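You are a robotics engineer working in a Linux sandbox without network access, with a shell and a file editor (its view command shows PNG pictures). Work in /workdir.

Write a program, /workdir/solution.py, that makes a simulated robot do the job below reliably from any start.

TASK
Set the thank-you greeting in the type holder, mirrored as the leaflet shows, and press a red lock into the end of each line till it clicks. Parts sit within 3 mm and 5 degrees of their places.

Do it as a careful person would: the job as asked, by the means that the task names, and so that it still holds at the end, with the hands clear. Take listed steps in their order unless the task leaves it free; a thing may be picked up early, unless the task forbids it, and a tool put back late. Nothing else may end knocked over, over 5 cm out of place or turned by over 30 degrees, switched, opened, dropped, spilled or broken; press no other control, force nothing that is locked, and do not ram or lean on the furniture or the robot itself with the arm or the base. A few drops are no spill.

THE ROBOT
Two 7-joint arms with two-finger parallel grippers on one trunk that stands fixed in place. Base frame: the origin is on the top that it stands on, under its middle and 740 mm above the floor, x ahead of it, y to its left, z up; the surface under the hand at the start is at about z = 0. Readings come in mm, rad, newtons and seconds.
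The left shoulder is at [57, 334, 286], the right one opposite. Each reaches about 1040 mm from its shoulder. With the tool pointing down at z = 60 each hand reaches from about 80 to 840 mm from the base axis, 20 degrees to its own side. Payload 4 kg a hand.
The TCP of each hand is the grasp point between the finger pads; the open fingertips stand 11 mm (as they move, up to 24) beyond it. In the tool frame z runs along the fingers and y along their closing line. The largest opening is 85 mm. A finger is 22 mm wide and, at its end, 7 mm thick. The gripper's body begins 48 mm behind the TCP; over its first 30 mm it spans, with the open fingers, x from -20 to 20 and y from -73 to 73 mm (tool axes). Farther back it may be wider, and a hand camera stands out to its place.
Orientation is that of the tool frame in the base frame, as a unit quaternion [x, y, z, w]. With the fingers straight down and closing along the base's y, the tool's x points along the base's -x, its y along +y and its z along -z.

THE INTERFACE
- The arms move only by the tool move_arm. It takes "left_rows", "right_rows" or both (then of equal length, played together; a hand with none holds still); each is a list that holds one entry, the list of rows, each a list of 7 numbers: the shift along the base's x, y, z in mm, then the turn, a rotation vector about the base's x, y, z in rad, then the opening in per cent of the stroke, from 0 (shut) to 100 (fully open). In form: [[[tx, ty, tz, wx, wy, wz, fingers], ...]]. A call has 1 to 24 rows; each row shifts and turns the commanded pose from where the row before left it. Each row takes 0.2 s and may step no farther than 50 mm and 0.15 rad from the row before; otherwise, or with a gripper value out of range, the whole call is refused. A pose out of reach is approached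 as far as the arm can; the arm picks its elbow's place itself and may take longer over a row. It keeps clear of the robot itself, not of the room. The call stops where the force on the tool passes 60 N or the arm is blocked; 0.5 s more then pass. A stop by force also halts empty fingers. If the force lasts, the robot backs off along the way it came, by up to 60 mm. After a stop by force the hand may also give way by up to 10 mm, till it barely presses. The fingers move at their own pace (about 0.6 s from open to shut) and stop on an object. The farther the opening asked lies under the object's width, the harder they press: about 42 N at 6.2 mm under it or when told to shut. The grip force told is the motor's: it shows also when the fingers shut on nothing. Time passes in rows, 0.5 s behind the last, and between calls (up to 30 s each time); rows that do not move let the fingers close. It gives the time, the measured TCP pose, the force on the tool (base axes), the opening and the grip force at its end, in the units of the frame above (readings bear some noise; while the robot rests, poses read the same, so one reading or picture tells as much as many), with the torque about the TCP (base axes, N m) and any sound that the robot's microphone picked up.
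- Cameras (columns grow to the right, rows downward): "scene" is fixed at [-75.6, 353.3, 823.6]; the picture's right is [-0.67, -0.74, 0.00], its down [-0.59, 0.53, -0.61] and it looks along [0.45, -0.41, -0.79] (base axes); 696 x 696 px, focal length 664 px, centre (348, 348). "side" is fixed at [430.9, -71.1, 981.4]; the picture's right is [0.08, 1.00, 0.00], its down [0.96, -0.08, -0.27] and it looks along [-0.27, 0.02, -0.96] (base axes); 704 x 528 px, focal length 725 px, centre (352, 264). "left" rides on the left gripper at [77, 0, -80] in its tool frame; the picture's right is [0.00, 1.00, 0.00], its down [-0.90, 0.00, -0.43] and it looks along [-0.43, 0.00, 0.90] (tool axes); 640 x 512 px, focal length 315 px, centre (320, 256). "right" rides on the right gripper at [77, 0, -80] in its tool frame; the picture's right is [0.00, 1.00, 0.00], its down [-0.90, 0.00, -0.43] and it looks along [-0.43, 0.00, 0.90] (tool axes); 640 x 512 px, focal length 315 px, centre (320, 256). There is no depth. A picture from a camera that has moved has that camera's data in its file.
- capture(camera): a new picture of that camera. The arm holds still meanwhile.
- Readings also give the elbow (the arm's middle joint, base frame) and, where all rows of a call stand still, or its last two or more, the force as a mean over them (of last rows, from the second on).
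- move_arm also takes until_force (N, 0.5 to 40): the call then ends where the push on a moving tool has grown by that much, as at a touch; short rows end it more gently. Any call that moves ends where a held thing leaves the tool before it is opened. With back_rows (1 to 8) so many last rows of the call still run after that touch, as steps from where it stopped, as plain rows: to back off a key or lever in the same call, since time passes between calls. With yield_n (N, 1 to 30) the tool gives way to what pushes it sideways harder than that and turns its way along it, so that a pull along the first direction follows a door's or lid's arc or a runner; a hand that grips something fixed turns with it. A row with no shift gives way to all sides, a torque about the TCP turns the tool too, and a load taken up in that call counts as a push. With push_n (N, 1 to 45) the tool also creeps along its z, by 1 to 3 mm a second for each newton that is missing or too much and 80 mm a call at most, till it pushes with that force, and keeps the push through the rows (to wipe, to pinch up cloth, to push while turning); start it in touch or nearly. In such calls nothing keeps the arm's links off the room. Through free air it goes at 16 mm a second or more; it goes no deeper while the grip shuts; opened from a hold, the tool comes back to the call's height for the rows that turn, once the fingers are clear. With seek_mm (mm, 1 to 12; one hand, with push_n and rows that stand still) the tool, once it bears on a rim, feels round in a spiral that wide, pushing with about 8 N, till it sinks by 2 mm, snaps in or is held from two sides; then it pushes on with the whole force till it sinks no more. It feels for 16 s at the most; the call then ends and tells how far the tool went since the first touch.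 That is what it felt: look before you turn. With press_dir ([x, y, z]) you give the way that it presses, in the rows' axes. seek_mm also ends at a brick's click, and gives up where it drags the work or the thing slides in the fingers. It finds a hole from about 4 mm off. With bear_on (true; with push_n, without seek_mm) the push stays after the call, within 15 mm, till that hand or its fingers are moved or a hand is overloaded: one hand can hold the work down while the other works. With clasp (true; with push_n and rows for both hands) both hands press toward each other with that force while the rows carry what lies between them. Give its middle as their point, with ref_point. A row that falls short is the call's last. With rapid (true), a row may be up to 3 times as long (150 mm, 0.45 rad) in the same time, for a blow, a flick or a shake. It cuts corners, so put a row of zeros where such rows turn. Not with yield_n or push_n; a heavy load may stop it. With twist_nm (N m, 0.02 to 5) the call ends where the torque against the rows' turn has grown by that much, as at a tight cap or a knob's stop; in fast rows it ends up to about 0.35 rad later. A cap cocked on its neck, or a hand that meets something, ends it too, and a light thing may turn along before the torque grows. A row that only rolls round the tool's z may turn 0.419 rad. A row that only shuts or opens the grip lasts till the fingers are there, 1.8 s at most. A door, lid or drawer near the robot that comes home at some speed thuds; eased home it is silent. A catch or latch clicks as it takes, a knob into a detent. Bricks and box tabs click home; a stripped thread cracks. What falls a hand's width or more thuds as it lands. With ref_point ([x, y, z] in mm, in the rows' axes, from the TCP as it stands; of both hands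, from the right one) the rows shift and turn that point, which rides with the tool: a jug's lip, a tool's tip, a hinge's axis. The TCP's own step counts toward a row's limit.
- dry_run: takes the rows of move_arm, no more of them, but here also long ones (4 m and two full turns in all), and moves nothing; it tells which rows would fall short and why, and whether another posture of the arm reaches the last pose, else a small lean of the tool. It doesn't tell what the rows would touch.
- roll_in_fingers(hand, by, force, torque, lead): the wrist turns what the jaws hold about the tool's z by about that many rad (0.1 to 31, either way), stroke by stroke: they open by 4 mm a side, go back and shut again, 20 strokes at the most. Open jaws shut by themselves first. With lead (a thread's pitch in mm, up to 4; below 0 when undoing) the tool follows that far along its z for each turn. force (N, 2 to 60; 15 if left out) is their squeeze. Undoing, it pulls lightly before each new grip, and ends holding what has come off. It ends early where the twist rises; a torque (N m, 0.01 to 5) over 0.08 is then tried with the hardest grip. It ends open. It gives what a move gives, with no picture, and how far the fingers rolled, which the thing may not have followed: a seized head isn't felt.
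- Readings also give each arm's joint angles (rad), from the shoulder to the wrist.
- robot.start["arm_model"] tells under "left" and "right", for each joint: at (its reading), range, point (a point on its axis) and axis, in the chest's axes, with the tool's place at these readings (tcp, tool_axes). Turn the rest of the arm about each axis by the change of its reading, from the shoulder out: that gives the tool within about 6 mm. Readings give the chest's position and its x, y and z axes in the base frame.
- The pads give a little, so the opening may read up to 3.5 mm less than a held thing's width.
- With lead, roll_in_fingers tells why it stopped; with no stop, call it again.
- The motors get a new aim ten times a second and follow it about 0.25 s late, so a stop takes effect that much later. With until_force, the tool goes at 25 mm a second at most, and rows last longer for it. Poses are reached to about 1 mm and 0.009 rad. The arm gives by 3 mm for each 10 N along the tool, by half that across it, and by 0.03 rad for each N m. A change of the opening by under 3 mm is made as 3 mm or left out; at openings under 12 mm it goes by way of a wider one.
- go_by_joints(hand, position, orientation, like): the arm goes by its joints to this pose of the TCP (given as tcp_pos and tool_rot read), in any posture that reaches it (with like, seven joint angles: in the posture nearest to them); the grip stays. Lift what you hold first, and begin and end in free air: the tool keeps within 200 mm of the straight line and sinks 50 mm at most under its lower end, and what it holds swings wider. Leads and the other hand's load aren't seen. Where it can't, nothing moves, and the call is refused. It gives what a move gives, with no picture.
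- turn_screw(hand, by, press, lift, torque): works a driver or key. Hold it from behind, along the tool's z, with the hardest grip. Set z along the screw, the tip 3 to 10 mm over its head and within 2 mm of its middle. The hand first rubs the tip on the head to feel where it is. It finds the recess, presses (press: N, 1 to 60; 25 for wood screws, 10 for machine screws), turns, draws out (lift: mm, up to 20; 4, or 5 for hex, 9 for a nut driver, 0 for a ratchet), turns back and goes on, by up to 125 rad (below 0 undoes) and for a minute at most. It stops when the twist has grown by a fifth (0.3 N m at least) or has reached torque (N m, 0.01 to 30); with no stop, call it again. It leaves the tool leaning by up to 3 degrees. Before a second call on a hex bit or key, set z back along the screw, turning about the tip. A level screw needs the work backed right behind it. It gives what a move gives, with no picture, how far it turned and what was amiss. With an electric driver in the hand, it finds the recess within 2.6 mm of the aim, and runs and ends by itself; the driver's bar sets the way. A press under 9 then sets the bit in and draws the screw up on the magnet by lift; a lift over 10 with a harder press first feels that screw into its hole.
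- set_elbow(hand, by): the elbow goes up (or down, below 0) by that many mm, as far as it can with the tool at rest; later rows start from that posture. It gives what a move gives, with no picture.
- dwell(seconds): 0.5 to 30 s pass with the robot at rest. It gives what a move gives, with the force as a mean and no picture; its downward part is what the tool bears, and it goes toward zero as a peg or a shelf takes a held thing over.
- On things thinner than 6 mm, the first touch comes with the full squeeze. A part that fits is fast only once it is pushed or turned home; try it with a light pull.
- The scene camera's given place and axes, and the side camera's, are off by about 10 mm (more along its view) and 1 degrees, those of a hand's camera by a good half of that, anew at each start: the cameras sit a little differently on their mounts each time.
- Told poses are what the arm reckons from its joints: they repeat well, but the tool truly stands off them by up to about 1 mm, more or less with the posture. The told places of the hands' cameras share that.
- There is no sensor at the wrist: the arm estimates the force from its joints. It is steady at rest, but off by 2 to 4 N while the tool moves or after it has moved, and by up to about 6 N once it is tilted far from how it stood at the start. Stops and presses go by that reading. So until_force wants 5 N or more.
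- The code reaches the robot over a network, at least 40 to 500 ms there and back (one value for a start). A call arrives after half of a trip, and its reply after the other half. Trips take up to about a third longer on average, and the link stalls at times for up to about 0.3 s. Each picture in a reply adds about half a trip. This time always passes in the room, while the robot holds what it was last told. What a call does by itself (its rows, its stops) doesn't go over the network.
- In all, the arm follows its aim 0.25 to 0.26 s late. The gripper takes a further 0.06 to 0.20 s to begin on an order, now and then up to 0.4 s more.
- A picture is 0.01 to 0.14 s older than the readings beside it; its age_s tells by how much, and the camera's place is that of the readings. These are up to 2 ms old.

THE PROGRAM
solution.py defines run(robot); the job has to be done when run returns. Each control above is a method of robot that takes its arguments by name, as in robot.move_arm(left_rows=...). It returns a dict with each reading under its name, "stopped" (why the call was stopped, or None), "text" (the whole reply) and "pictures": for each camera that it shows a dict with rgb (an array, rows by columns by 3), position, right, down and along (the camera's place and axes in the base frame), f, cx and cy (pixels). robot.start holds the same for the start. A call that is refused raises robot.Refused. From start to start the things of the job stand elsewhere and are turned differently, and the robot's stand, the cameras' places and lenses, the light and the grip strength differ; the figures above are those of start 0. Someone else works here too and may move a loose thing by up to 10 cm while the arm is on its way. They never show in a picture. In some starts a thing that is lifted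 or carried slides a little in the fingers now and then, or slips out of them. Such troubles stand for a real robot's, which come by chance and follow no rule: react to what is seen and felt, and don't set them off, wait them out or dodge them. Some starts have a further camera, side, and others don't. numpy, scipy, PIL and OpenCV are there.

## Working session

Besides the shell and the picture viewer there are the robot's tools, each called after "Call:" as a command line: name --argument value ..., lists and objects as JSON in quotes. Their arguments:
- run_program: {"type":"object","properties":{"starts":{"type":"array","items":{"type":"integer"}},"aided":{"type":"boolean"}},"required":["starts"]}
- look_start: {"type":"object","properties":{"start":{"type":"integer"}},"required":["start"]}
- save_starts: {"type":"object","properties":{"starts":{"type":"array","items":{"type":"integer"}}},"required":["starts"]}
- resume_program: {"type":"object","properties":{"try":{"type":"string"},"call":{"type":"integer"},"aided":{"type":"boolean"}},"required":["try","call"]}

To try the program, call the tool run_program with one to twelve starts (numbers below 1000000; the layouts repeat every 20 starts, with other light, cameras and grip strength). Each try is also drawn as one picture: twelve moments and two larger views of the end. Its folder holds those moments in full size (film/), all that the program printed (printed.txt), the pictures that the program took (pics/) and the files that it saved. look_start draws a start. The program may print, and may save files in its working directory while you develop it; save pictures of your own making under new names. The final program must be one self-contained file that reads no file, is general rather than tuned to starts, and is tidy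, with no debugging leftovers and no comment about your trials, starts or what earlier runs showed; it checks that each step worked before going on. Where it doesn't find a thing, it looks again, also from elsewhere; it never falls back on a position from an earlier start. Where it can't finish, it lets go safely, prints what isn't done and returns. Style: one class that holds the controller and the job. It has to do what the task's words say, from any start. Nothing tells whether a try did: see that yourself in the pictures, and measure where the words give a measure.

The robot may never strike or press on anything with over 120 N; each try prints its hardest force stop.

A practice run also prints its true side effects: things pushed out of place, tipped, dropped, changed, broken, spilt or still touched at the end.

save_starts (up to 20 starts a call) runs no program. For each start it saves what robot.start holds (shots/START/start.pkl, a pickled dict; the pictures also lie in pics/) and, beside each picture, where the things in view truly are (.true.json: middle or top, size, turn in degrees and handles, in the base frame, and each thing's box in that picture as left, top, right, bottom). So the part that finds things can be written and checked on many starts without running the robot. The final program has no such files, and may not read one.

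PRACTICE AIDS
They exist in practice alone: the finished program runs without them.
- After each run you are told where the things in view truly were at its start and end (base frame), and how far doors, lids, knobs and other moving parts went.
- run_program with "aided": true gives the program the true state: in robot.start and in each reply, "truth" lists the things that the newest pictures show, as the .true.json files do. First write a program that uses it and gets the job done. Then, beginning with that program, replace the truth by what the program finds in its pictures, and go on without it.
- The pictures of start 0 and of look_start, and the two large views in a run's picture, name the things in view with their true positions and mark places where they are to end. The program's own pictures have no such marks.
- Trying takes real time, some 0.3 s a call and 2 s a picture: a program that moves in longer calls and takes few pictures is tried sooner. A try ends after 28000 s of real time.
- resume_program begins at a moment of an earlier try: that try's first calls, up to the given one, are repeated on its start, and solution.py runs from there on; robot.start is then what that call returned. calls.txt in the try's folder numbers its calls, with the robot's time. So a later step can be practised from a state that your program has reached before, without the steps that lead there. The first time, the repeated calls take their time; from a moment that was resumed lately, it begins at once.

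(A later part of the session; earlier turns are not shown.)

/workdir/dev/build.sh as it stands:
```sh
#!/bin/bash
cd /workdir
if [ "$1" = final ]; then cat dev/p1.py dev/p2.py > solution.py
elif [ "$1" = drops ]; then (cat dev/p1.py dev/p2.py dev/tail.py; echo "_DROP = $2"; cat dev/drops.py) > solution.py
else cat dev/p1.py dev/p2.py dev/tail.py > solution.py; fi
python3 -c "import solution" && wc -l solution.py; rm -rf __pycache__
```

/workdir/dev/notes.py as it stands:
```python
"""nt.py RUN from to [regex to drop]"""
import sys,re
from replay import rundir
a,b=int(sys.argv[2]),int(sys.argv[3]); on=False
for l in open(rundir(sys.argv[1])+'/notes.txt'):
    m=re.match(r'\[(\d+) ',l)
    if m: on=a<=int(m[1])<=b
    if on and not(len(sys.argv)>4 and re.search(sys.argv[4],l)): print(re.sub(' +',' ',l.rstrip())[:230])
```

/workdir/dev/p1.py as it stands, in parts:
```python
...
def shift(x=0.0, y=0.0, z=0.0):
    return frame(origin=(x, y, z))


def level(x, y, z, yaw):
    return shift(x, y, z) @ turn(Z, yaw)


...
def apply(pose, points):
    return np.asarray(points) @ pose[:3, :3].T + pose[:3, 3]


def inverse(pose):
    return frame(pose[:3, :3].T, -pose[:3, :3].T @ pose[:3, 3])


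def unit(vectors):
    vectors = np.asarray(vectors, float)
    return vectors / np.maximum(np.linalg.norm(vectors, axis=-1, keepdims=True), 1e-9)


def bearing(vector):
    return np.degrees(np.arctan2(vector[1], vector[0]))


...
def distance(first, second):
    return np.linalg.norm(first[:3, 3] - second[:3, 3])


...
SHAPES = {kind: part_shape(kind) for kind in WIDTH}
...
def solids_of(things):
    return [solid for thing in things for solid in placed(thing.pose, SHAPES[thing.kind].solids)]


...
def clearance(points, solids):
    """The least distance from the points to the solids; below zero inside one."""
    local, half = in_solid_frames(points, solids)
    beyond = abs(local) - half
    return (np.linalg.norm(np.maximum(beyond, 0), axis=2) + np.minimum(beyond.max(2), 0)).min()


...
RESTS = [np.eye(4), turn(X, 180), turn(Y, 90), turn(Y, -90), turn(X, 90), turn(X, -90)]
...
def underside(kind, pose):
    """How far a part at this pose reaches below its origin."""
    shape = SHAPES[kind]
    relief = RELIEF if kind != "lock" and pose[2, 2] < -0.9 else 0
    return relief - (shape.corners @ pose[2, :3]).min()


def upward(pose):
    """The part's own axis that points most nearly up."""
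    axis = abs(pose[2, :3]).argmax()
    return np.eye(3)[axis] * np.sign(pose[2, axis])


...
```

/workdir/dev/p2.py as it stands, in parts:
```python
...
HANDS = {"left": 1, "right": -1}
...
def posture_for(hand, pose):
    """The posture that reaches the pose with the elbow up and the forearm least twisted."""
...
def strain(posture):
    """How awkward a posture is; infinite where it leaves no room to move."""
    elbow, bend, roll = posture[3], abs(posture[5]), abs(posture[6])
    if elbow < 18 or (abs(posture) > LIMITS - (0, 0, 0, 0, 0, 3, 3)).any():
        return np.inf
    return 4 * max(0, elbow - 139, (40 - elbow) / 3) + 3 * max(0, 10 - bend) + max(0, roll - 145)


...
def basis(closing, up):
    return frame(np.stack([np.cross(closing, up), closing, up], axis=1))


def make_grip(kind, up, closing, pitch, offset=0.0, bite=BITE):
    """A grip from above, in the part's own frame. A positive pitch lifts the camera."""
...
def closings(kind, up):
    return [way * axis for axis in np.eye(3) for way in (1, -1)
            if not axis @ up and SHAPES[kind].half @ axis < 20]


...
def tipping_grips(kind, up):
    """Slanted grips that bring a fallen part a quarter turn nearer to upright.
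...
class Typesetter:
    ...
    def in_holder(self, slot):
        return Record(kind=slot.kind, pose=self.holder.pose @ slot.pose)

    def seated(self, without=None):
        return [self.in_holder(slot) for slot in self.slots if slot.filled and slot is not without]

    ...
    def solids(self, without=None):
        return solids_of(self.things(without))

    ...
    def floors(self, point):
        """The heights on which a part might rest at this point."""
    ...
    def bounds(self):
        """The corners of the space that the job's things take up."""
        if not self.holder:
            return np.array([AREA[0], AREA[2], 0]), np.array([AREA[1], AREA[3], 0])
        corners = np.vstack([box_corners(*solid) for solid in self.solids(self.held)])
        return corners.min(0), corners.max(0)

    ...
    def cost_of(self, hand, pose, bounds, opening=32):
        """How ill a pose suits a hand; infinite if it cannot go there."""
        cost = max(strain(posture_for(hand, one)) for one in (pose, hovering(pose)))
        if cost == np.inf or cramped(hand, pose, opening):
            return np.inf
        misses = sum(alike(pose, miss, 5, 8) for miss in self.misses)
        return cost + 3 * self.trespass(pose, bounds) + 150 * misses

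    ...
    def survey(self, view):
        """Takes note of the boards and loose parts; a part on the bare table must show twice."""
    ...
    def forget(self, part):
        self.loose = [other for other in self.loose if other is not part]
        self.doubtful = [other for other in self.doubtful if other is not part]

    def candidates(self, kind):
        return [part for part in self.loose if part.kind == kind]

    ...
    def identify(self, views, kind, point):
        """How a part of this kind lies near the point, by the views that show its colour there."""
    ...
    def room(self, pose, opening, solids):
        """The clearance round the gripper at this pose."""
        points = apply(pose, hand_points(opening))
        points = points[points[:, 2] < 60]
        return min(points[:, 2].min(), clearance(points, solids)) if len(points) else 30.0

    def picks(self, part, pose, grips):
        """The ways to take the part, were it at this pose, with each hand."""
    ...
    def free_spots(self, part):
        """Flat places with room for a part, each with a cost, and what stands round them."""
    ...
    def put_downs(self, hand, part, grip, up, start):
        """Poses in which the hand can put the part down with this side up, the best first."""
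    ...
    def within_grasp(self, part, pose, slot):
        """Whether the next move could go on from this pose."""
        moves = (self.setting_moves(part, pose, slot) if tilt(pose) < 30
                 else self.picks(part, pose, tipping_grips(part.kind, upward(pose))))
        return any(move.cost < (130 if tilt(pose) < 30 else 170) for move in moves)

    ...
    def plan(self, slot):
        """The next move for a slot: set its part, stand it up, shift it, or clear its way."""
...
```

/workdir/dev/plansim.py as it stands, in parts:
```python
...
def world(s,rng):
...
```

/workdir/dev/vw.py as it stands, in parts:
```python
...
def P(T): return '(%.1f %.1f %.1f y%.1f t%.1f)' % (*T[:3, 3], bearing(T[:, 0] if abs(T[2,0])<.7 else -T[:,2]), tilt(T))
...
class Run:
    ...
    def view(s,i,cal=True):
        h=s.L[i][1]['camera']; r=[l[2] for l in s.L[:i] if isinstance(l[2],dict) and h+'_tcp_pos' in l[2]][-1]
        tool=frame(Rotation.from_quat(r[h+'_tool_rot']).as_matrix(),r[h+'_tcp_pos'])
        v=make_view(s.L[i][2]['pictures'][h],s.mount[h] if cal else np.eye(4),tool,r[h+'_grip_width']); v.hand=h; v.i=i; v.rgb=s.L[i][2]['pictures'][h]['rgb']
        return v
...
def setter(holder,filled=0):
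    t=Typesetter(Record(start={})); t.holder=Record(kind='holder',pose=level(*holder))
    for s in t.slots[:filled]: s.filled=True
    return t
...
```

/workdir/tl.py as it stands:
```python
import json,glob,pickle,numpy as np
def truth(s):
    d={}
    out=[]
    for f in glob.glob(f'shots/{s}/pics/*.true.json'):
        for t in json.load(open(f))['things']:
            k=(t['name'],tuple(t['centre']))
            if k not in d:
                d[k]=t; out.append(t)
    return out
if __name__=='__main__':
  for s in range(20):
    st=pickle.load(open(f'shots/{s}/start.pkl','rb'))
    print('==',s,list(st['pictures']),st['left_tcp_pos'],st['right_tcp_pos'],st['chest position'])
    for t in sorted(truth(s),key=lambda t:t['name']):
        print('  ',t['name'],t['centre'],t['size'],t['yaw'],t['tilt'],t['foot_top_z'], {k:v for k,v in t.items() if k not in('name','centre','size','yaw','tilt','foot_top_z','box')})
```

```bash
cd /workdir/dev; (time python3 plansim.py) 2>&1 | cut -c1-200; cd ..; dev/build.sh drops 0.35; python3 -c "import ast;ast.parse(open('solution.py').read())"
```

```text
0 Tl, Hl, Al, Nl 96/-24, Kl, heartl, Yl, Ol, Ul, heartl, borderl, lockl, lockr, lockr*, lockr* 99/-30, lockr 2s
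1 Tr, Hl, Al, Nr, Kr, heartr, Yr, Or, Ur, heartr, borderl, lockr* 129/-30, lockr, lockr*, lockr* 99/-30, lockr, lockr*, lockr*, lockr* 99/-30, lockr 3s
2 Tl, Hl, Al, Nl, Kr, heartr, Yl, Ol, Ul, heartl, borderl, lockl* 99/-30, lockl, lockl*, lockl* 99/-30, lockl, lockr*, lockr* 99/-30, lockr 3s
3 Tl*, Tl, Hl, Al, Nl, Kl, heartl, Yl, Ol, Ul, heartr 98/-12, borderl 124/24, lockl, lockl, lockl* 99/-30, lockl 2s
4 Tl 85/-12, Hl, Al, Nl, Kl, heartl, Yl, Ol, Ul, heartl, borderl, lockl, lockl 61/-12, lockl* 99/-30, lockl 2s
5 Tl, Hl, Ar, Nr, Kr, heartr, Yr, Or, Ur, heartl, borderl, lockl* 99/-30, lockl, lockl*, lockr* 129/-30, lockr, lockr*, lockr* 181/-30, lockr 4s
6 Tr, Hl, Al, Nl, Kl, heartl, Yl, Ol, Ul, heartl, borderl, lockl, lockr, lockr*, lockr* 161/-30, lockr 2s
7 Tl 62/-12, Hl, Al 62/12, Nl, Kl, heartl, Yl, Ol, Ul, heartl, borderl, lockl, lockl, lockr* 129/-30, lockr 2s
8 Tr, Hl, Al, Nr, Kr, heartr, Yr, Or, Ur, heartr, borderl, lockr, lockr, lockr*, lockr* 99/-30, lockr 2s
9 Tr, Hl, Al, Nl, Kl, heartl, Yl, Ol, Ul, heartl, borderl, lockl* 99/-30, lockl, lockl*, lockr* 129/-30, lockr, lockr*, lockr* 99/-30, lockr 3s
10 Tl, Hl, Al, Nl, Kl, heartl, Yl, Ol, Ul, heartl, borderl, lockl* 99/-30, lockl, lockl* 99/-30, lockl, lockl*, lockr* 129/-30, lockr 3s
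11 Tr, Hr, Al, Nl, Kr, heartr, Yl, Ol, Ur, heartr, borderl, lockr, lockr* 99/-30, lockr, lockr*, lockr* 99/-30, lockr 2s
12 Tr, Hl, Al, Nl, Kl, heartl, Yl, Ol, Ur, heartl, borderl, lockl, lockr, lockr* 99/-30, lockr 2s
13 Tr*, Tr, Hl, Al, Nl, Kl, heartl, Yl, Ol, Ul, heartl, borderl, lockl, lockr* 148/-30, lockr, lockr*, lockl* 139/-30, lockl 3s
14 Tl, Hl, Al, Nr, Kr, heartr, Yr, Or, Ur, heartr, borderl, lockl, lockl* 99/-30, lockl, lockr* 129/-30, lockr 2s
15 Tr*, Tr, Hr 93/-24, Al, Nl, Kr, heartr, Yr, Or, Ur, heartl, borderl, lockr, lockr, lockr*, lockr* 99/-30, lockr 3s
16 Tr, Hr, Ar, Nr, Kr, heartr, Yr, Or, Ur, heartr, borderr, lockr, lockr, lockr*, lockr* 130/-30, lockr 2s
17 Tr, Hl, Al, Nl, Kl, heartl, Yl, Ol, Ul, heartl, borderl, lockr, lockr, lockl* 129/-30, lockl 2s
18 Tr, Hl, Al, Nl, Kl, heartl, Yl, Ol, Ur, heartr, borderl, lockl, lockr, lockr 2s
19 Tr, Hl, Al, Nr, Kr, heartr, Yr, Or, Ur, heartr, borderl, lockr, lockr, lockr*, lockr* 99/-30, lockr 2s

real	0m48.364s
user	0m42.459s
sys	0m6.086s
1817 solution.py
```

Call:
run_program --starts '[12,13,14,15]' --aided true

```text
start 12: the program ran to its end; ended at 1263 s after 660 calls; force stops 0; side effects: none; picture: runs/016_start12/film.png
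truly, at the start (base frame, mm): type holder middle [217.0, -43.0, 7.0], turned 1.0 degrees; letter t block middle [247.0, 238.0, 18.0], turned -95.0 degrees; letter h block middle [259.0, -273.0, 18.0], turned 4.0 degrees; letter a block middle [285.0, -328.0, 18.0], turned -83.0 degrees; letter n block middle [237.0, 114.0, 18.0], turned -95.0 degrees; letter k block middle [299.0, 234.0, 18.0], turned -95.0 degrees; heart type block middle [297.0, 95.0, 18.0], turned -48.0 degrees; letter y block middle [271.0, -205.0, 18.0], turned -83.0 degrees; letter o block middle [301.0, 179.0, 18.0], turned -8.0 degrees; letter u block middle [238.0, 195.0, 18.0], turned -7.0 degrees; heart type block middle [221.0, -356.0, 18.0], turned 7.0 degrees; wavy border stamp middle [175.0, -278.0, 18.0], turned -83.0 degrees; line lock middle [182.0, 224.0, 13.0], turned 0.0 degrees; line lock middle [190.0, 181.0, 16.0], turned -95.0 degrees; line lock middle [185.0, 119.0, 16.0], turned -95.0 degrees; type holder leaflet middle [494.0, -92.0, 133.0], turned -99.0 degrees
truly, at the end (base frame, mm): type holder middle [217.0, -42.0, 7.0], turned 1.0 degrees; letter t block middle [277.0, 0.0, 18.0], turned 1.0 degrees; letter h block middle [252.0, 0.0, 18.0], turned 1.0 degrees; letter a block middle [224.0, -1.0, 18.0], turned 1.0 degrees; letter n block middle [197.0, -1.0, 18.0], turned 1.0 degrees; letter k block middle [172.0, -2.0, 18.0], turned 1.0 degrees; heart type block middle [277.0, -42.0, 18.0], turned 1.0 degrees; letter y block middle [252.0, -41.0, 18.0], turned 1.0 degrees; letter o block middle [224.0, -42.0, 18.0], turned 1.0 degrees; letter u block middle [197.0, -43.0, 18.0], turned 1.0 degrees; heart type block middle [172.0, -44.0, 18.0], turned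 1.0 degrees; wavy border stamp middle [225.0, -84.0, 18.0], turned 1.0 degrees; line lock middle [152.0, -43.0, 16.0], turned 1.0 degrees; line lock middle [152.0, -84.0, 16.0], turned 1.0 degrees; line lock middle [151.0, -2.0, 16.0], turned -179.0 degrees
[79] Trying again: the H is not where it was.
[131] Trying again: dropped on purpose.
[169] Trying again: dropped on purpose.
[301] Trying again: dropped on purpose.
[505] Trying again: dropped on purpose.
[660] The greeting is set and locked.
cpu 63 s, sim 1263 s, calls 661

start 13: the program ran to its end; ended at 636 s after 289 calls; force stops 0; side effects: none; picture: runs/016_start13/film.png
truly, at the start (base frame, mm): type holder middle [268.0, -14.0, 7.0], turned -88.0 degrees; letter t block middle [285.0, 272.0, 18.0], turned -90.0 degrees; letter h block middle [279.0, -282.0, 18.0], turned -7.0 degrees; letter a block middle [337.0, -292.0, 18.0], turned -90.0 degrees; letter n block middle [285.0, 148.0, 18.0], turned -90.0 degrees; letter k block middle [326.0, 279.0, 18.0], turned -75.0 degrees; heart type block middle [342.0, 140.0, 18.0], turned 44.0 degrees; letter y block middle [289.0, -152.0, 18.0], turned 146.0 degrees; letter o block middle [348.0, 207.0, 18.0], turned -159.0 degrees; letter u block middle [285.0, 210.0, 18.0], turned -90.0 degrees; heart type block middle [337.0, -230.0, 18.0], turned -90.0 degrees; wavy border stamp middle [233.0, -230.0, 18.0], turned -90.0 degrees; line lock middle [224.0, 360.0, 7.0], turned -108.0 degrees; line lock middle [220.0, 266.0, 13.0], turned 91.0 degrees; line lock middle [233.0, 148.0, 16.0], turned -90.0 degrees; type holder leaflet middle [535.0, 59.0, 133.0], turned -77.0 degrees
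truly, at the end (base frame, mm): type holder middle [268.0, -14.0, 7.0], turned -88.0 degrees; letter t block middle [311.0, -74.0, 18.0], turned -88.0 degrees; letter h block middle [310.0, -49.0, 18.0], turned 92.0 degrees; letter a block middle [310.0, -21.0, 18.0], turned -88.0 degrees; letter n block middle [309.0, 6.0, 18.0], turned -88.0 degrees; letter k block middle [327.0, 125.0, 20.0], turned -15.0 degrees; heart type block middle [351.0, 150.0, 18.0], turned 84.0 degrees; letter y block middle [289.0, -153.0, 18.0], turned 147.0 degrees; letter o block middle [348.0, 208.0, 18.0], turned -159.0 degrees; letter u block middle [285.0, 211.0, 18.0], turned -90.0 degrees; heart type block middle [337.0, -230.0, 18.0], turned -90.0 degrees; wavy border stamp middle [233.0, -230.0, 18.0], turned -90.0 degrees; line lock middle [224.0, 360.0, 7.0], turned -108.0 degrees; line lock middle [220.0, 267.0, 13.0], turned 63.0 degrees; line lock middle [233.0, 150.0, 16.0], turned -92.0 degrees
[73] Trying again: dropped on purpose.
[152] Trying again: dropped on purpose.
[279] Trying again: dropped on purpose.
[284] Giving up: there is no way to take the K.
[289] Not done: K, heart, Y, O, U, heart, border, lock, lock, lock.
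cpu 24 s, sim 636 s, calls 290

start 14: the program ran to its end; ended at 1549 s after 798 calls; force stops 0; side effects: none; picture: runs/016_start14/film.png
truly, at the start (base frame, mm): type holder middle [277.0, -65.0, 7.0], turned -96.0 degrees; letter t block middle [287.0, 225.0, 18.0], turned -91.0 degrees; letter h block middle [288.0, -277.0, 18.0], turned -89.0 degrees; letter a block middle [310.0, -340.0, 18.0], turned 164.0 degrees; letter n block middle [235.0, 189.0, 18.0], turned -43.0 degrees; letter k block middle [339.0, 224.0, 18.0], turned -91.0 degrees; heart type block middle [289.0, 110.0, 18.0], turned -80.0 degrees; letter y block middle [339.0, -214.0, 18.0], turned -89.0 degrees; letter o block middle [351.0, 179.0, 18.0], turned 102.0 degrees; letter u block middle [287.0, 163.0, 18.0], turned -91.0 degrees; heart type block middle [351.0, -289.0, 18.0], turned -42.0 degrees; wavy border stamp middle [236.0, -277.0, 18.0], turned -89.0 degrees; line lock middle [246.0, 236.0, 13.0], turned 32.0 degrees; line lock middle [244.0, 135.0, 13.0], turned -121.0 degrees; line lock middle [234.0, 101.0, 16.0], turned -91.0 degrees; type holder leaflet middle [559.0, -114.0, 133.0], turned -91.0 degrees
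truly, at the end (base frame, mm): type holder middle [278.0, -65.0, 7.0], turned -96.0 degrees; letter t block middle [313.0, -130.0, 18.0], turned -96.0 degrees; letter h block middle [315.0, -105.0, 18.0], turned 84.0 degrees; letter a block middle [318.0, -77.0, 18.0], turned -96.0 degrees; letter n block middle [320.0, -50.0, 18.0], turned -96.0 degrees; letter k block middle [323.0, -25.0, 18.0], turned -96.0 degrees; heart type block middle [283.0, -21.0, 18.0], turned -96.0 degrees; letter y block middle [274.0, -100.0, 18.0], turned -96.0 degrees; letter o block middle [277.0, -73.0, 18.0], turned 84.0 degrees; letter u block middle [280.0, -46.0, 18.0], turned -96.0 degrees; heart type block middle [271.0, -125.0, 18.0], turned -96.0 degrees; wavy border stamp middle [236.0, -69.0, 18.0], turned -96.0 degrees; line lock middle [240.0, 42.0, 7.0], turned -27.0 degrees; line lock middle [284.0, 0.0, 16.0], turned -96.0 degrees; line lock middle [325.0, -5.0, 16.0], turned -96.0 degrees
[83] Trying again: dropped on purpose.
[229] Trying again: dropped on purpose.
[247] Trying again: the K is not where it was.
[285] Trying again: dropped on purpose.
[395] Trying again: the heart lies otherwise than it seemed.
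[439] Trying again: dropped on purpose.
[527] Trying again: dropped on purpose.
[553] Trying again: dropped on purpose.
[599] Trying again: the border lies otherwise than it seemed.
[726] Trying again: dropped on purpose.
[793] Giving up: there is no way to take the lock.
[798] Not done: lock.
cpu 83 s, sim 1549 s, calls 799

start 15: the program ran to its end; ended at 1271 s after 713 calls; force stops 0; side effects: none; picture: runs/016_start15/film.png
truly, at the start (base frame, mm): type holder middle [256.0, -21.0, 7.0], turned -21.0 degrees; letter t block middle [235.0, 272.0, 18.0], turned -90.0 degrees; letter h block middle [246.0, -155.0, 18.0], turned 101.0 degrees; letter a block middle [266.0, -289.0, 18.0], turned -53.0 degrees; letter n block middle [235.0, 148.0, 18.0], turned -90.0 degrees; letter k block middle [277.0, 280.0, 18.0], turned 85.0 degrees; heart type block middle [287.0, 148.0, 18.0], turned -90.0 degrees; letter y block middle [287.0, -168.0, 18.0], turned -90.0 degrees; letter o block middle [287.0, 210.0, 18.0], turned -90.0 degrees; letter u block middle [228.0, 226.0, 18.0], turned -45.0 degrees; heart type block middle [275.0, -240.0, 18.0], turned 84.0 degrees; wavy border stamp middle [183.0, -230.0, 18.0], turned -90.0 degrees; line lock middle [183.0, 272.0, 16.0], turned -90.0 degrees; line lock middle [177.0, 238.0, 13.0], turned 173.0 degrees; line lock middle [183.0, 148.0, 16.0], turned -90.0 degrees; type holder leaflet middle [485.0, -39.0, 133.0], turned -89.0 degrees
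truly, at the end (base frame, mm): type holder middle [256.0, -21.0, 7.0], turned -21.0 degrees; letter t block middle [327.0, -4.0, 18.0], turned -21.0 degrees; letter h block middle [304.0, 5.0, 18.0], turned -21.0 degrees; letter a block middle [278.0, 15.0, 18.0], turned -21.0 degrees; letter n block middle [253.0, 25.0, 18.0], turned 159.0 degrees; letter k block middle [229.0, 34.0, 18.0], turned -21.0 degrees; heart type block middle [313.0, -42.0, 18.0], turned -21.0 degrees; letter y block middle [289.0, -33.0, 18.0], turned -21.0 degrees; letter o block middle [263.0, -23.0, 18.0], turned -21.0 degrees; letter u block middle [238.0, -14.0, 18.0], turned -21.0 degrees; heart type block middle [214.0, -5.0, 18.0], turned -21.0 degrees; wavy border stamp middle [249.0, -62.0, 18.0], turned -21.0 degrees; line lock middle [210.0, 41.0, 16.0], turned -21.0 degrees; line lock middle [195.0, 2.0, 16.0], turned -21.0 degrees; line lock middle [181.0, -36.0, 16.0], turned -20.0 degrees
[91] Trying again: dropped on purpose.
[205] Trying again: dropped on purpose.
[332] Trying again: the heart is not where it was.
[358] Trying again: dropped on purpose.
[489] Trying again: dropped on purpose.
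[631] Trying again: dropped on purpose.
[713] The greeting is set and locked.
cpu 61 s, sim 1271 s, calls 714
```

```bash
cd /workdir; python3 dev/notes.py 16.13 270 290 "fingers|last" | cut -c1-260; python3 dev/vw.py 16.13 2 284 ; python3 dev/notes.py 16.14 720 798 "fingers|last" | cut -c1-300
```

```text
[270 587s] confirm K (326.8 280.7 16.3 y-75.3 t0.1)
[270 587s] -> K(326.8 279.9 16.3 y-74.9 t0.0) s0.85 o0.84 l0.94 H
[272 590s] lower 0.3 xy [0.1 0.3]
[276 602s] DROP K (318.3 106.7 96.2 y-34.7 t152.8)
[279 606s] PRINT Trying again: dropped on purpose.
[284 622s] holder True holder(268.5 -14.4 0.2 y-88.5 t0.2) s0.75 o0.75 l0.00
[284 622s] survey left
 Y(289.2 -153.6 16.4 y147.1 t0.1) s0.84 o0.82 l0.93
 K(327.2 124.7 19.8 y-14.2 t9.6) s0.62 o0.72 l0.85
 heart(351.8 151.3 16.3 y84.5 t0.0) s0.65 o0.63 l0.91
[284 622s] inspect ['T', 'H', 'A', 'N'] min 9
[284 622s] PRINT Giving up: there is no way to take the K.
[289 636s] PRINT Not done: K, heart, Y, O, U, heart, border, lock, lock, lock.
[723 1414s] DROP lock (292.3 59.2 94.9 y90.7 t156.9)
[726 1417s] PRINT Trying again: dropped on purpose.
[729 1426s] holder True holder(278.9 -64.7 -0.1 y-95.7 t0.1) s0.81 o0.82 l0.00
[729 1426s] survey right
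 lock(240.6 42.8 6.9 y153.6 t90.0) s0.76 o0.75 l0.88 ?
[729 1426s] search lock
[732 1441s] survey right
 lock(240.4 43.6 7.0 y153.5 t90.0) s0.58 o0.70 l1.00
[732 1441s] inspect ['T', 'H', 'A', 'N', 'K', 'heart', 'Y', 'O', 'U', 'heart', 'border', 'lock'] min 9
[732 1441s] examine lock [240. 44. 7.]
[738 1460s] => lock(240.3 42.8 6.9 y153.5 t90.0) s0.80 o0.79 l1.00 | lock(240.3 42.8 6.9 y153.5 t90.0) s0.80 o0.79 l1.00 up[-1, 0, 0] lean0 lock(241.2 42.4 6.8 y-26.3 t100.3) s0.75 o0.73 l1.00 up[-1, 0, 0] lean10 TRUE line lock [2
[738 1460s] PLAN lock right lock (245.3 136.4 13.0 y-120.3 t90.0) -> (260.0 147.6 16.0 y-90.0 t0.0) pitch -30 cost 99 [3, 92, 6] [-41, -73, -14]
[743 1474s] confirm lock (245.3 136.4 13.0 y-120.3 t90.0)
[743 1474s] -> lock(244.9 136.9 13.0 y-121.9 t90.0) s0.72 o0.74 l1.00 H
[745 1477s] lower -0.1 xy [-0.2 -0.2]
[758 1496s] held 1 lock(260.5 148.3 73.1 y-89.9 t0.9) s0.75 o0.87 l1.00 change [-0.33, 0.01, 0.74, 0.03, -0.91, -0.12]
[760 1500s] lower -0.7 xy [-0.5 0.6] touch
[762 1503s] PLAN lock right lock (259.2 148.2 16.0 y-89.5 t0.0) -> slot pitch 0 cost 10 [0, 44, -23] [0, 29, -28]
[770 1515s] confirm lock (259.2 148.2 16.0 y-89.5 t0.0)
[770 1515s] -> lock(258.8 147.9 16.0 y-89.9 t0.1) s0.84 o0.84 l1.00 H
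[772 1518s] lower -1.3 xy [-0.8 0.3]
[776 1522s] held 1 lock(284.9 -1.6 52.4 y-95.5 t2.4) s0.69 o0.82 l1.00 change [0.13, -0.34, 0.74, 0.01, -2.56, -0.09]
[776 1522s] holder True holder(278.3 -64.3 -0.4 y-95.6 t0.1) s0.78 o0.82 l0.00
[778 1525s] lower -0.4 xy [-0.6 -0.8]
[781 1528s] lower 1.1 xy [-0.1 -0.5] touch
[784 1530s] holder True holder(278.8 -64.4 -0.1 y-95.3 t0.1) s0.71 o0.72 l0.00
[784 1530s] confirm lock (284.4 -0.5 16.8 y-95.9 t0.1)
[784 1530s] -> lock(284.6 -0.2 16.0 y-95.3 t0.0) s0.72 o0.82 l1.00 lock(284.2 3.7 22.8 y-94.6 t0.0) s0.58 o0.63 l1.00 H [-64.57, -0.16, 16.0, -0.01, -0.12, 0.03]
[787 1535s] lower 1.7 xy [-0.2 0. ] touch
[791 1540s] heard snap [[-1.9, 0.0, -1.5], [-2.8, -3.5, 20.3]]
[793 1542s] PRINT Giving up: there is no way to take the lock.
[798 1549s] PRINT Not done: lock.
```

View /workdir/pics/x.png

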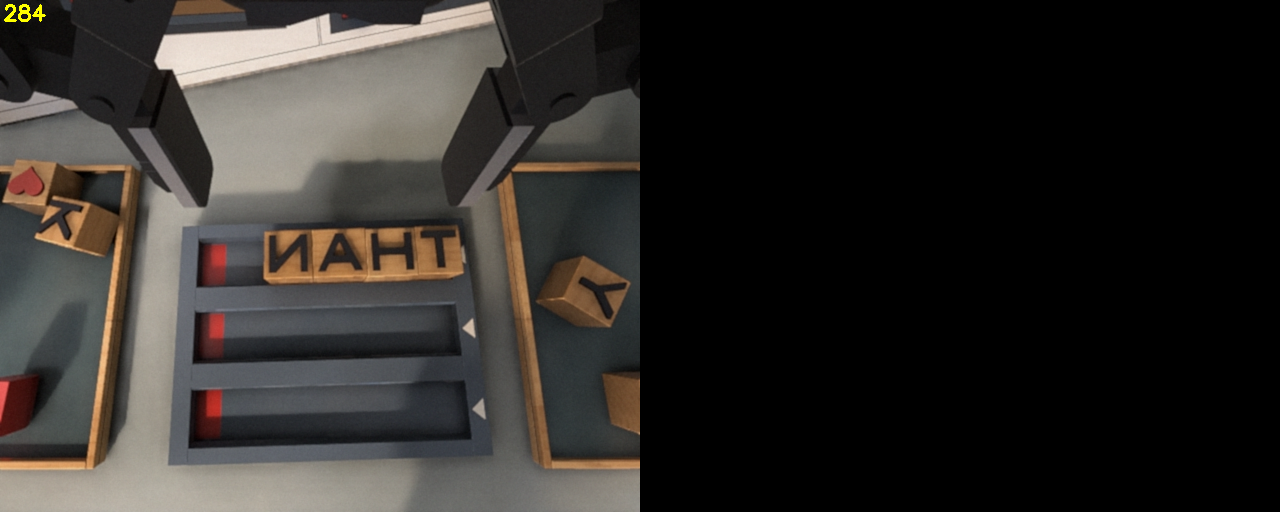

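```bash
cd /workdir/dev; cat > mc.py <<'E'
"""Offline: drop a part at random and see whether the planner can get it to its slot."""
from plansim import *
import pickle,copy
def gap(t,kind,pose,walls):
    pts=apply(pose,SHAPES[kind].points); own=solids_of([Record(kind=kind,pose=pose)])[:1]
    others=[apply(o.pose,SHAPES[o.kind].points) for o in t.loose+t.seated()]
    return min([clearance(pts,walls),clearance(pose[None,:3,3],walls)-5]+[clearance(np.vstack(others),own)] )
def case(n):
    rng=np.random.default_rng(n); t,_=world(n%20,rng); k=rng.integers(14)
    for slot in t.slots[:k]:
        t.forget(t.candidates(slot.kind)[0]); slot.filled=True
    slot=t.slots[k]; part=t.candidates(slot.kind)[0]; t.forget(part); kind=slot.kind
    for other in t.candidates(kind): other.kind=other.kind
    a,b=part.pose[:2,3],t.in_holder(slot).pose[:2,3]
    for _ in range(1000):
        xy=a+rng.uniform(0,1)*(b-a)+rng.normal(0,30,2)
        rest=RESTS[rng.choice(6,p=[.3,.2,.125,.125,.125,.125]) if kind!='border' else rng.choice([0,1,4,5])]
        if kind=='lock' and rest is RESTS[1] and rng.random()<.7: continue
        floor=t.floors((*xy,0))[0]
        walls=[(p,h) for p,h in t.solids() if p[2,3]+h[2]>floor+.5]
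        pose=level(*xy,floor+underside(kind,rest),rng.uniform(0,360))@rest
        if gap(t,kind,pose,walls)<0.1: continue
        if rng.random()<.6:
            d=unit(np.r_[rng.normal(0,1,2),0])
            for _ in range(30):
                if gap(t,kind,shift(*d)@pose,walls)<0.1: break
                pose=shift(*d)@pose
        if t.floors(pose[:3,3])[0]==floor: break
    t.loose.insert(0,Record(kind=kind,pose=pose,checked=True))
    return t,k
def finish(t,k):
    out=[]; kind=t.slots[k].kind
    for slot in t.slots[k:]:
        if slot.kind!=kind:
            t.forget(t.candidates(slot.kind)[0]); slot.filled=True; continue
        for n in range(10):
            try: m=t.plan(slot)
            except Hopeless as e: return out+['HOPELESS']
            t.hand=m.hand; t.forget(m.part)
            out.append('%s%s%s%s'%(m.part.kind,m.hand[0],'' if m.slot else '*',' %d/%d'%(m.cost,m.grip.pitch) if m.cost>90 or m.grip.pitch else ''))
            if m.slot: slot.filled=True; break
            t.loose.append(Record(kind=m.part.kind,pose=m.target,checked=True)); t.misses.append(m.target@m.grip.pose)
        else: return out+['LOOP']
    return out
if __name__=='__main__':
    cases=eval(sys.argv[1]); bad=[]
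    for n in cases:
        t,k=case(n); p=t.loose[0]; near=sorted((round(distance(p.pose,o.pose)),o.kind) for o in t.loose[1:]+t.seated())[:2]
        d='%d %s %s up%s floor%s near%s'%(n,p.kind,P(p.pose),upward(p.pose).astype(int),t.floors(p.pose[:3,3]),near)
        t0=time.time(); out=finish(t,k)
        if out[-1] in('HOPELESS','LOOP'): bad.append(n)
        if out[-1] in('HOPELESS','LOOP') or len(sys.argv)>2 or time.time()-t0>30: print(d,out,'%.0fs'%(time.time()-t0),flush=True)
    print(len(bad),'of',len(cases),bad)
E
export OMP_NUM_THREADS=1 OPENBLAS_NUM_THREADS=1; (timeout 560 python3 mc.py "range(0,150)" > /tmp/a.txt & timeout 560 python3 mc.py "range(150,300)" > /tmp/b.txt; wait); cat /tmp/a.txt /tmp/b.txt | cut -c1-220
```

```text
4 lock (198.9 -2.2 7.0 y-44.5 t90.0) up[-1  0  0] floor[0.0] near[(39, 'H'), (45, 'T')] ['HOPELESS'] 0s
112 H (291.7 -274.3 19.0 y40.0 t90.0) up[0 1 0] floor[6.0] near[(54, 'A'), (72, 'Y')] ['Hl*', 'Hl*', 'Hl*', 'Hl*', 'Hl*', 'Hl*', 'Hl*', 'Hl*', 'Hl*', 'Hl* 91/-30', 'LOOP'] 5s
2 of 150 [4, 112]
257 border (206.4 -216.8 18.6 y-152.8 t180.0) up[ 0  0 -1] floor[6.0] near[(109, 'heart'), (111, 'T')] ['borderl* 183/-30', 'borderl*', 'borderl*', 'borderl*', 'borderl*', 'borderl*', 'borderl*', 'borderl*', 'borderl*', 
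283 border (124.6 -341.1 12.6 y77.1 t180.0) up[ 0  0 -1] floor[0.0] near[(187, 'A'), (188, 'N')] ['HOPELESS'] 0s
2 of 150 [257, 283]
```

```bash
cd /workdir/dev; cat > t14.py <<'E'
from mc import *
for n in (112,257):
    t,k=case(n); slot=t.slots[k]
    for i in range(4):
        p=t.candidates(slot.kind)[0]
        print(n,P(p.pose),upward(p.pose))
        for m in sorted(t.picks(p,p.pose,tipping_grips(p.kind,upward(p.pose))),key=lambda m:m.cost):
            T=list(t.put_downs(m.hand,p,m.grip,m.grip.then_up,m.pose@m.grip.pose))
            print('   ',m.hand,'%.0f'%m.cost,m.grip.then_up,len(T),[i for i,x in enumerate(T) if t.within_grasp(p,x,slot)][:5],[P(x) for x in T[:2]])
        m=t.plan(slot); t.hand=m.hand; t.forget(m.part); t.loose.append(Record(kind=m.part.kind,pose=m.target,checked=True)); t.misses.append(m.target@m.grip.pose)
E
python3 t14.py
```

```text
112 (291.7 -274.3 19.0 y40.0 t90.0) [0. 1. 0.]
    right 282 [0. 0. 1.] 0 [] []
112 (260.0 -267.0 19.0 y30.0 t90.0) [0. 1. 0.]
    right 120 [0. 0. 1.] 0 [] []
112 (240.0 -267.0 19.0 y30.0 t90.0) [0. 1. 0.]
    right 120 [0. 0. 1.] 0 [] []
112 (240.0 -287.0 19.0 y30.0 t90.0) [0. 1. 0.]
    right 141 [0. 0. 1.] 0 [] []
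257 (206.4 -216.8 18.6 y-152.8 t180.0) [-0. -0. -1.]
    left 184 [-1.  0.  0.] 176 [1, 3, 4, 5, 7] ['(260.0 -213.9 70.5 y90.0 t90.0)', '(260.0 -213.9 70.5 y120.0 t90.0)']
    right 214 [-1.  0.  0.] 81 [1, 3, 4, 7, 8] ['(260.0 -213.9 70.5 y90.0 t90.0)', '(260.0 -213.9 70.5 y120.0 t90.0)']
257 (260.0 -213.9 70.5 y120.0 t90.0) [-1. -0. -0.]
    right 120 [0. 0. 1.] 0 [] []
257 (240.0 -213.9 70.5 y120.0 t90.0) [-1. -0. -0.]
    right 120 [0. 0. 1.] 0 [] []
257 (260.0 -213.9 70.5 y120.0 t90.0) [-1. -0. -0.]
    right 120 [0. 0. 1.] 0 [] []
```

```bash
cd /workdir/dev; cat > t15.py <<'E'
from mc import *
from collections import Counter
for n in (112,257):
    t,k=case(n); slot=t.slots[k]
    m=t.plan(slot); t.hand=m.hand; t.forget(m.part); t.loose.append(Record(kind=m.part.kind,pose=m.target,checked=True))
    part=t.loose[-1]; grip=[g for g in tipping_grips(part.kind,upward(part.pose)) if g.then_up[2]][0]
    spots,walls=t.free_spots(part); solids,bounds=t.solids(part),t.bounds(); print(n,len(spots),bounds,P(t.holder.pose),[P(b.pose) for b in t.boards])
    rest=inverse(basis(grip.closing,grip.then_up))
    for hand in HANDS:
      for yaw in range(0,360,30):
        C=Counter()
        for c,spot in spots:
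            target=shift(*spot)@level(0,0,underside(part.kind,rest),yaw)@rest; end=target@grip.pose
            s=strain(posture_for(hand,end)); co=t.cost_of(hand,end,bounds)
            C['strain' if s>150 else 'cramp' if co==np.inf else 'tresp' if co>s+40 else 'wall' if clearance(apply(target,SHAPES[part.kind].points),walls)<5 else 'room' if t.room(end,grip.width+6,solids)<1 else 'OK%d'%((c+s)//50*50)]+=1
        print(hand,'wrist dir %.0f'%bearing(-end[:3,2]),dict(C))
E
python3 t15.py
```

```text
112 57 (array([ 130.87, -397.03,    0.  ]), array([337.24, 278.68,  32.  ])) (217.0 -43.0 0.0 y1.0 t0.0) ['(243.4 166.7 0.0 y-95.0 t0.0)', '(228.0 -282.5 0.0 y-83.0 t0.0)']
left wrist dir -0 {'tresp': 27, 'strain': 29, 'cramp': 1}
left wrist dir 30 {'tresp': 43, 'strain': 14}
left wrist dir 60 {'wall': 9, 'room': 9, 'cramp': 7, 'tresp': 20, 'OK0': 2, 'strain': 10}
left wrist dir 90 {'strain': 19, 'room': 20, 'wall': 2, 'OK0': 6, 'cramp': 7, 'tresp': 3}
left wrist dir 120 {'cramp': 14, 'strain': 28, 'room': 12, 'OK0': 2, 'wall': 1}
left wrist dir 150 {'cramp': 40, 'strain': 17}
left wrist dir 180 {'cramp': 48, 'strain': 9}
left wrist dir -150 {'cramp': 29, 'strain': 28}
left wrist dir -120 {'strain': 52, 'cramp': 3, 'room': 1, 'wall': 1}
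left wrist dir -90 {'strain': 54, 'room': 3}
left wrist dir -60 {'strain': 57}
left wrist dir -30 {'strain': 56, 'tresp': 1}
right wrist dir -0 {'strain': 36, 'tresp': 20, 'cramp': 1}
right wrist dir 30 {'strain': 55, 'tresp': 1, 'cramp': 1}
right wrist dir 60 {'strain': 57}
right wrist dir 90 {'strain': 50, 'cramp': 1, 'room': 6}
right wrist dir 120 {'strain': 43, 'cramp': 9, 'wall': 4, 'room': 1}
right wrist dir 150 {'strain': 30, 'cramp': 27}
right wrist dir 180 {'cramp': 29, 'strain': 28}
right wrist dir -150 {'strain': 39, 'cramp': 18}
right wrist dir -120 {'strain': 42, 'cramp': 12, 'room': 3}
right wrist dir -90 {'strain': 26, 'cramp': 14, 'room': 13, 'tresp': 4}
right wrist dir -60 {'wall': 10, 'cramp': 8, 'room': 4, 'strain': 29, 'tresp': 6}
right wrist dir -30 {'strain': 35, 'tresp': 22}
257 82 (array([ 132.17, -363.9 ,    0.  ]), array([326.97, 255.39, 135.  ])) (198.0 -48.0 0.0 y-92.0 t0.0) ['(242.0 150.4 0.0 y-90.0 t0.0)', '(224.8 -257.4 0.0 y-89.0 t0.0)']
left wrist dir -0 {'strain': 61, 'tresp': 19, 'cramp': 2}
left wrist dir 30 {'tresp': 74, 'strain': 8}
left wrist dir 60 {'wall': 8, 'strain': 31, 'tresp': 43}
left wrist dir 90 {'wall': 27, 'room': 18, 'cramp': 22, 'strain': 7, 'tresp': 8}
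left wrist dir 120 {'cramp': 28, 'strain': 37, 'room': 3, 'wall': 14}
left wrist dir 150 {'cramp': 53, 'strain': 29}
left wrist dir 180 {'cramp': 70, 'strain': 12}
left wrist dir -150 {'strain': 69, 'cramp': 13}
left wrist dir -120 {'strain': 65, 'cramp': 10, 'room': 3, 'wall': 4}
left wrist dir -90 {'strain': 63, 'wall': 10, 'room': 9}
left wrist dir -60 {'strain': 82}
left wrist dir -30 {'strain': 82}
right wrist dir -0 {'strain': 66, 'tresp': 13, 'cramp': 3}
right wrist dir 30 {'strain': 82}
right wrist dir 60 {'strain': 82}
right wrist dir 90 {'strain': 71, 'wall': 10, 'room': 1}
right wrist dir 120 {'strain': 72, 'cramp': 7, 'wall': 3}
right wrist dir 150 {'cramp': 52, 'strain': 30}
right wrist dir 180 {'strain': 42, 'cramp': 40}
right wrist dir -150 {'cramp': 30, 'strain': 52}
right wrist dir -120 {'strain': 60, 'cramp': 20, 'tresp': 2}
right wrist dir -90 {'strain': 44, 'cramp': 23, 'tresp': 2, 'wall': 9, 'room': 4}
right wrist dir -60 {'strain': 67, 'wall': 1, 'tresp': 14}
right wrist dir -30 {'strain': 43, 'tresp': 39}
```

```bash
cd /workdir/dev; cat > t16.py <<'E'
from vw import *
def boards(R): return [Record(kind='board',pose=level(float(x),float(y),0,float(a))) for x,y,a in re.findall(r'board\((\S+) (\S+) \S+ y(\S+)',R.notes)[:2]]
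def case13():
    R=Run('16.13'); t=setter((268.5,-14.4,0,-88.5),4); t.boards=boards(R); t.survey(R.view(284))
    t.loose+=[Record(kind=k,pose=level(x,y,16.3,a),checked=True) for k,x,y,a in (('O',348,208,-159),('U',285,211,-90))]
    return t,t.candidates('K')[0],t.slots[4]
def case14():
    R=Run('16.14'); t=setter((278.8,-64.4,0,-95.3),13); t.boards=boards(R)
    p=t.identify([R.view(c) for c in R.caps if 732<c<=738],'lock',np.array([240,44,7.])); t.loose.append(p); p.checked=True
    return t,p,t.slots[13]
if __name__=='__main__':
  for t,p,slot in (case13(),case14()):
    for part in [p]+t.candidates('heart'):
        print(part.kind,P(part.pose),[P(b.pose) for b in t.boards]); up=upward(part.pose); S=t.solids(part); out=[]
        for c in closings(part.kind,up):
          for pitch in (0,15,-15,30,-30,45):
            for off in (0,-7,7,-13,13):
              for bite in (8,4.5):
                for play in (3,1.5):
                    g=make_grip(part.kind,up,c,pitch,off,bite); out.append((round(t.room(part.pose@g.pose,g.width+2*play,S),1),c.tolist(),pitch,off,bite,play))
        for play in (3,1.5):
            print([o for o in sorted(out,key=lambda o:-o[0]) if o[-1]==play][:5])
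E
python3 t16.py
```

```text
K (328.0 126.6 17.9 y-13.6 t8.8) ['(285.6 210.1 0.0 y89.9 t0.0)', '(285.3 -229.7 0.0 y90.0 t0.0)']
[(np.float64(17.0), [1.0, 0.0, 0.0], 0, 13, 4.5, 3), (np.float64(17.0), [-1.0, -0.0, -0.0], 0, -13, 4.5, 3), (np.float64(15.8), [1.0, 0.0, 0.0], 15, 13, 4.5, 3), (np.float64(15.8), [-1.0, -0.0, -0.0], -15, -13, 4.5, 3), (np.float64(15.2), [1.0, 0.0, 0.0], -15, 13, 4.5, 3)]
[(np.float64(16.8), [1.0, 0.0, 0.0], 0, 13, 4.5, 1.5), (np.float64(16.8), [-1.0, -0.0, -0.0], 0, -13, 4.5, 1.5), (np.float64(15.6), [1.0, 0.0, 0.0], 15, 13, 4.5, 1.5), (np.float64(15.6), [-1.0, -0.0, -0.0], -15, -13, 4.5, 1.5), (np.float64(15.0), [1.0, 0.0, 0.0], -15, 13, 4.5, 1.5)]
heart (351.8 151.3 16.3 y84.6 t0.0) ['(285.6 210.1 0.0 y89.9 t0.0)', '(285.3 -229.7 0.0 y90.0 t0.0)']
[(np.float64(13.5), [0.0, 1.0, 0.0], 0, 13, 4.5, 3), (np.float64(13.5), [-0.0, -1.0, -0.0], 0, -13, 4.5, 3), (np.float64(10.7), [0.0, 1.0, 0.0], 15, 13, 4.5, 3), (np.float64(10.7), [0.0, 1.0, 0.0], -15, 13, 4.5, 3), (np.float64(10.7), [-0.0, -1.0, -0.0], 15, -13, 4.5, 3)]
[(np.float64(13.3), [0.0, 1.0, 0.0], 0, 13, 4.5, 1.5), (np.float64(13.3), [-0.0, -1.0, -0.0], 0, -13, 4.5, 1.5), (np.float64(10.4), [0.0, 1.0, 0.0], 15, 13, 4.5, 1.5), (np.float64(10.4), [0.0, 1.0, 0.0], -15, 13, 4.5, 1.5), (np.float64(10.4), [-0.0, -1.0, -0.0], 15, -13, 4.5, 1.5)]
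lock (240.3 42.8 6.8 y153.5 t90.0) ['(287.2 162.8 0.0 y89.5 t0.0)', '(289.0 -275.8 0.0 y91.1 t0.0)']
[(np.float64(2.1), [0.0, 0.0, 1.0], 15, 0, 4.5, 3), (np.float64(2.1), [-0.0, -0.0, -1.0], -15, 0, 4.5, 3), (np.float64(1.4), [0.0, 0.0, 1.0], 30, -7, 4.5, 3), (np.float64(1.4), [-0.0, -0.0, -1.0], -30, 7, 4.5, 3), (np.float64(1.3), [0.0, 0.0, 1.0], 45, -7, 4.5, 3)]
[(np.float64(2.6), [0.0, 0.0, 1.0], 15, 0, 4.5, 1.5), (np.float64(2.6), [-0.0, -0.0, -1.0], -15, 0, 4.5, 1.5), (np.float64(1.5), [0.0, 0.0, 1.0], -30, 7, 4.5, 1.5), (np.float64(1.5), [-0.0, -0.0, -1.0], 30, -7, 4.5, 1.5), (np.float64(1.3), [0.0, 0.0, 1.0], 45, -7, 4.5, 1.5)]
```

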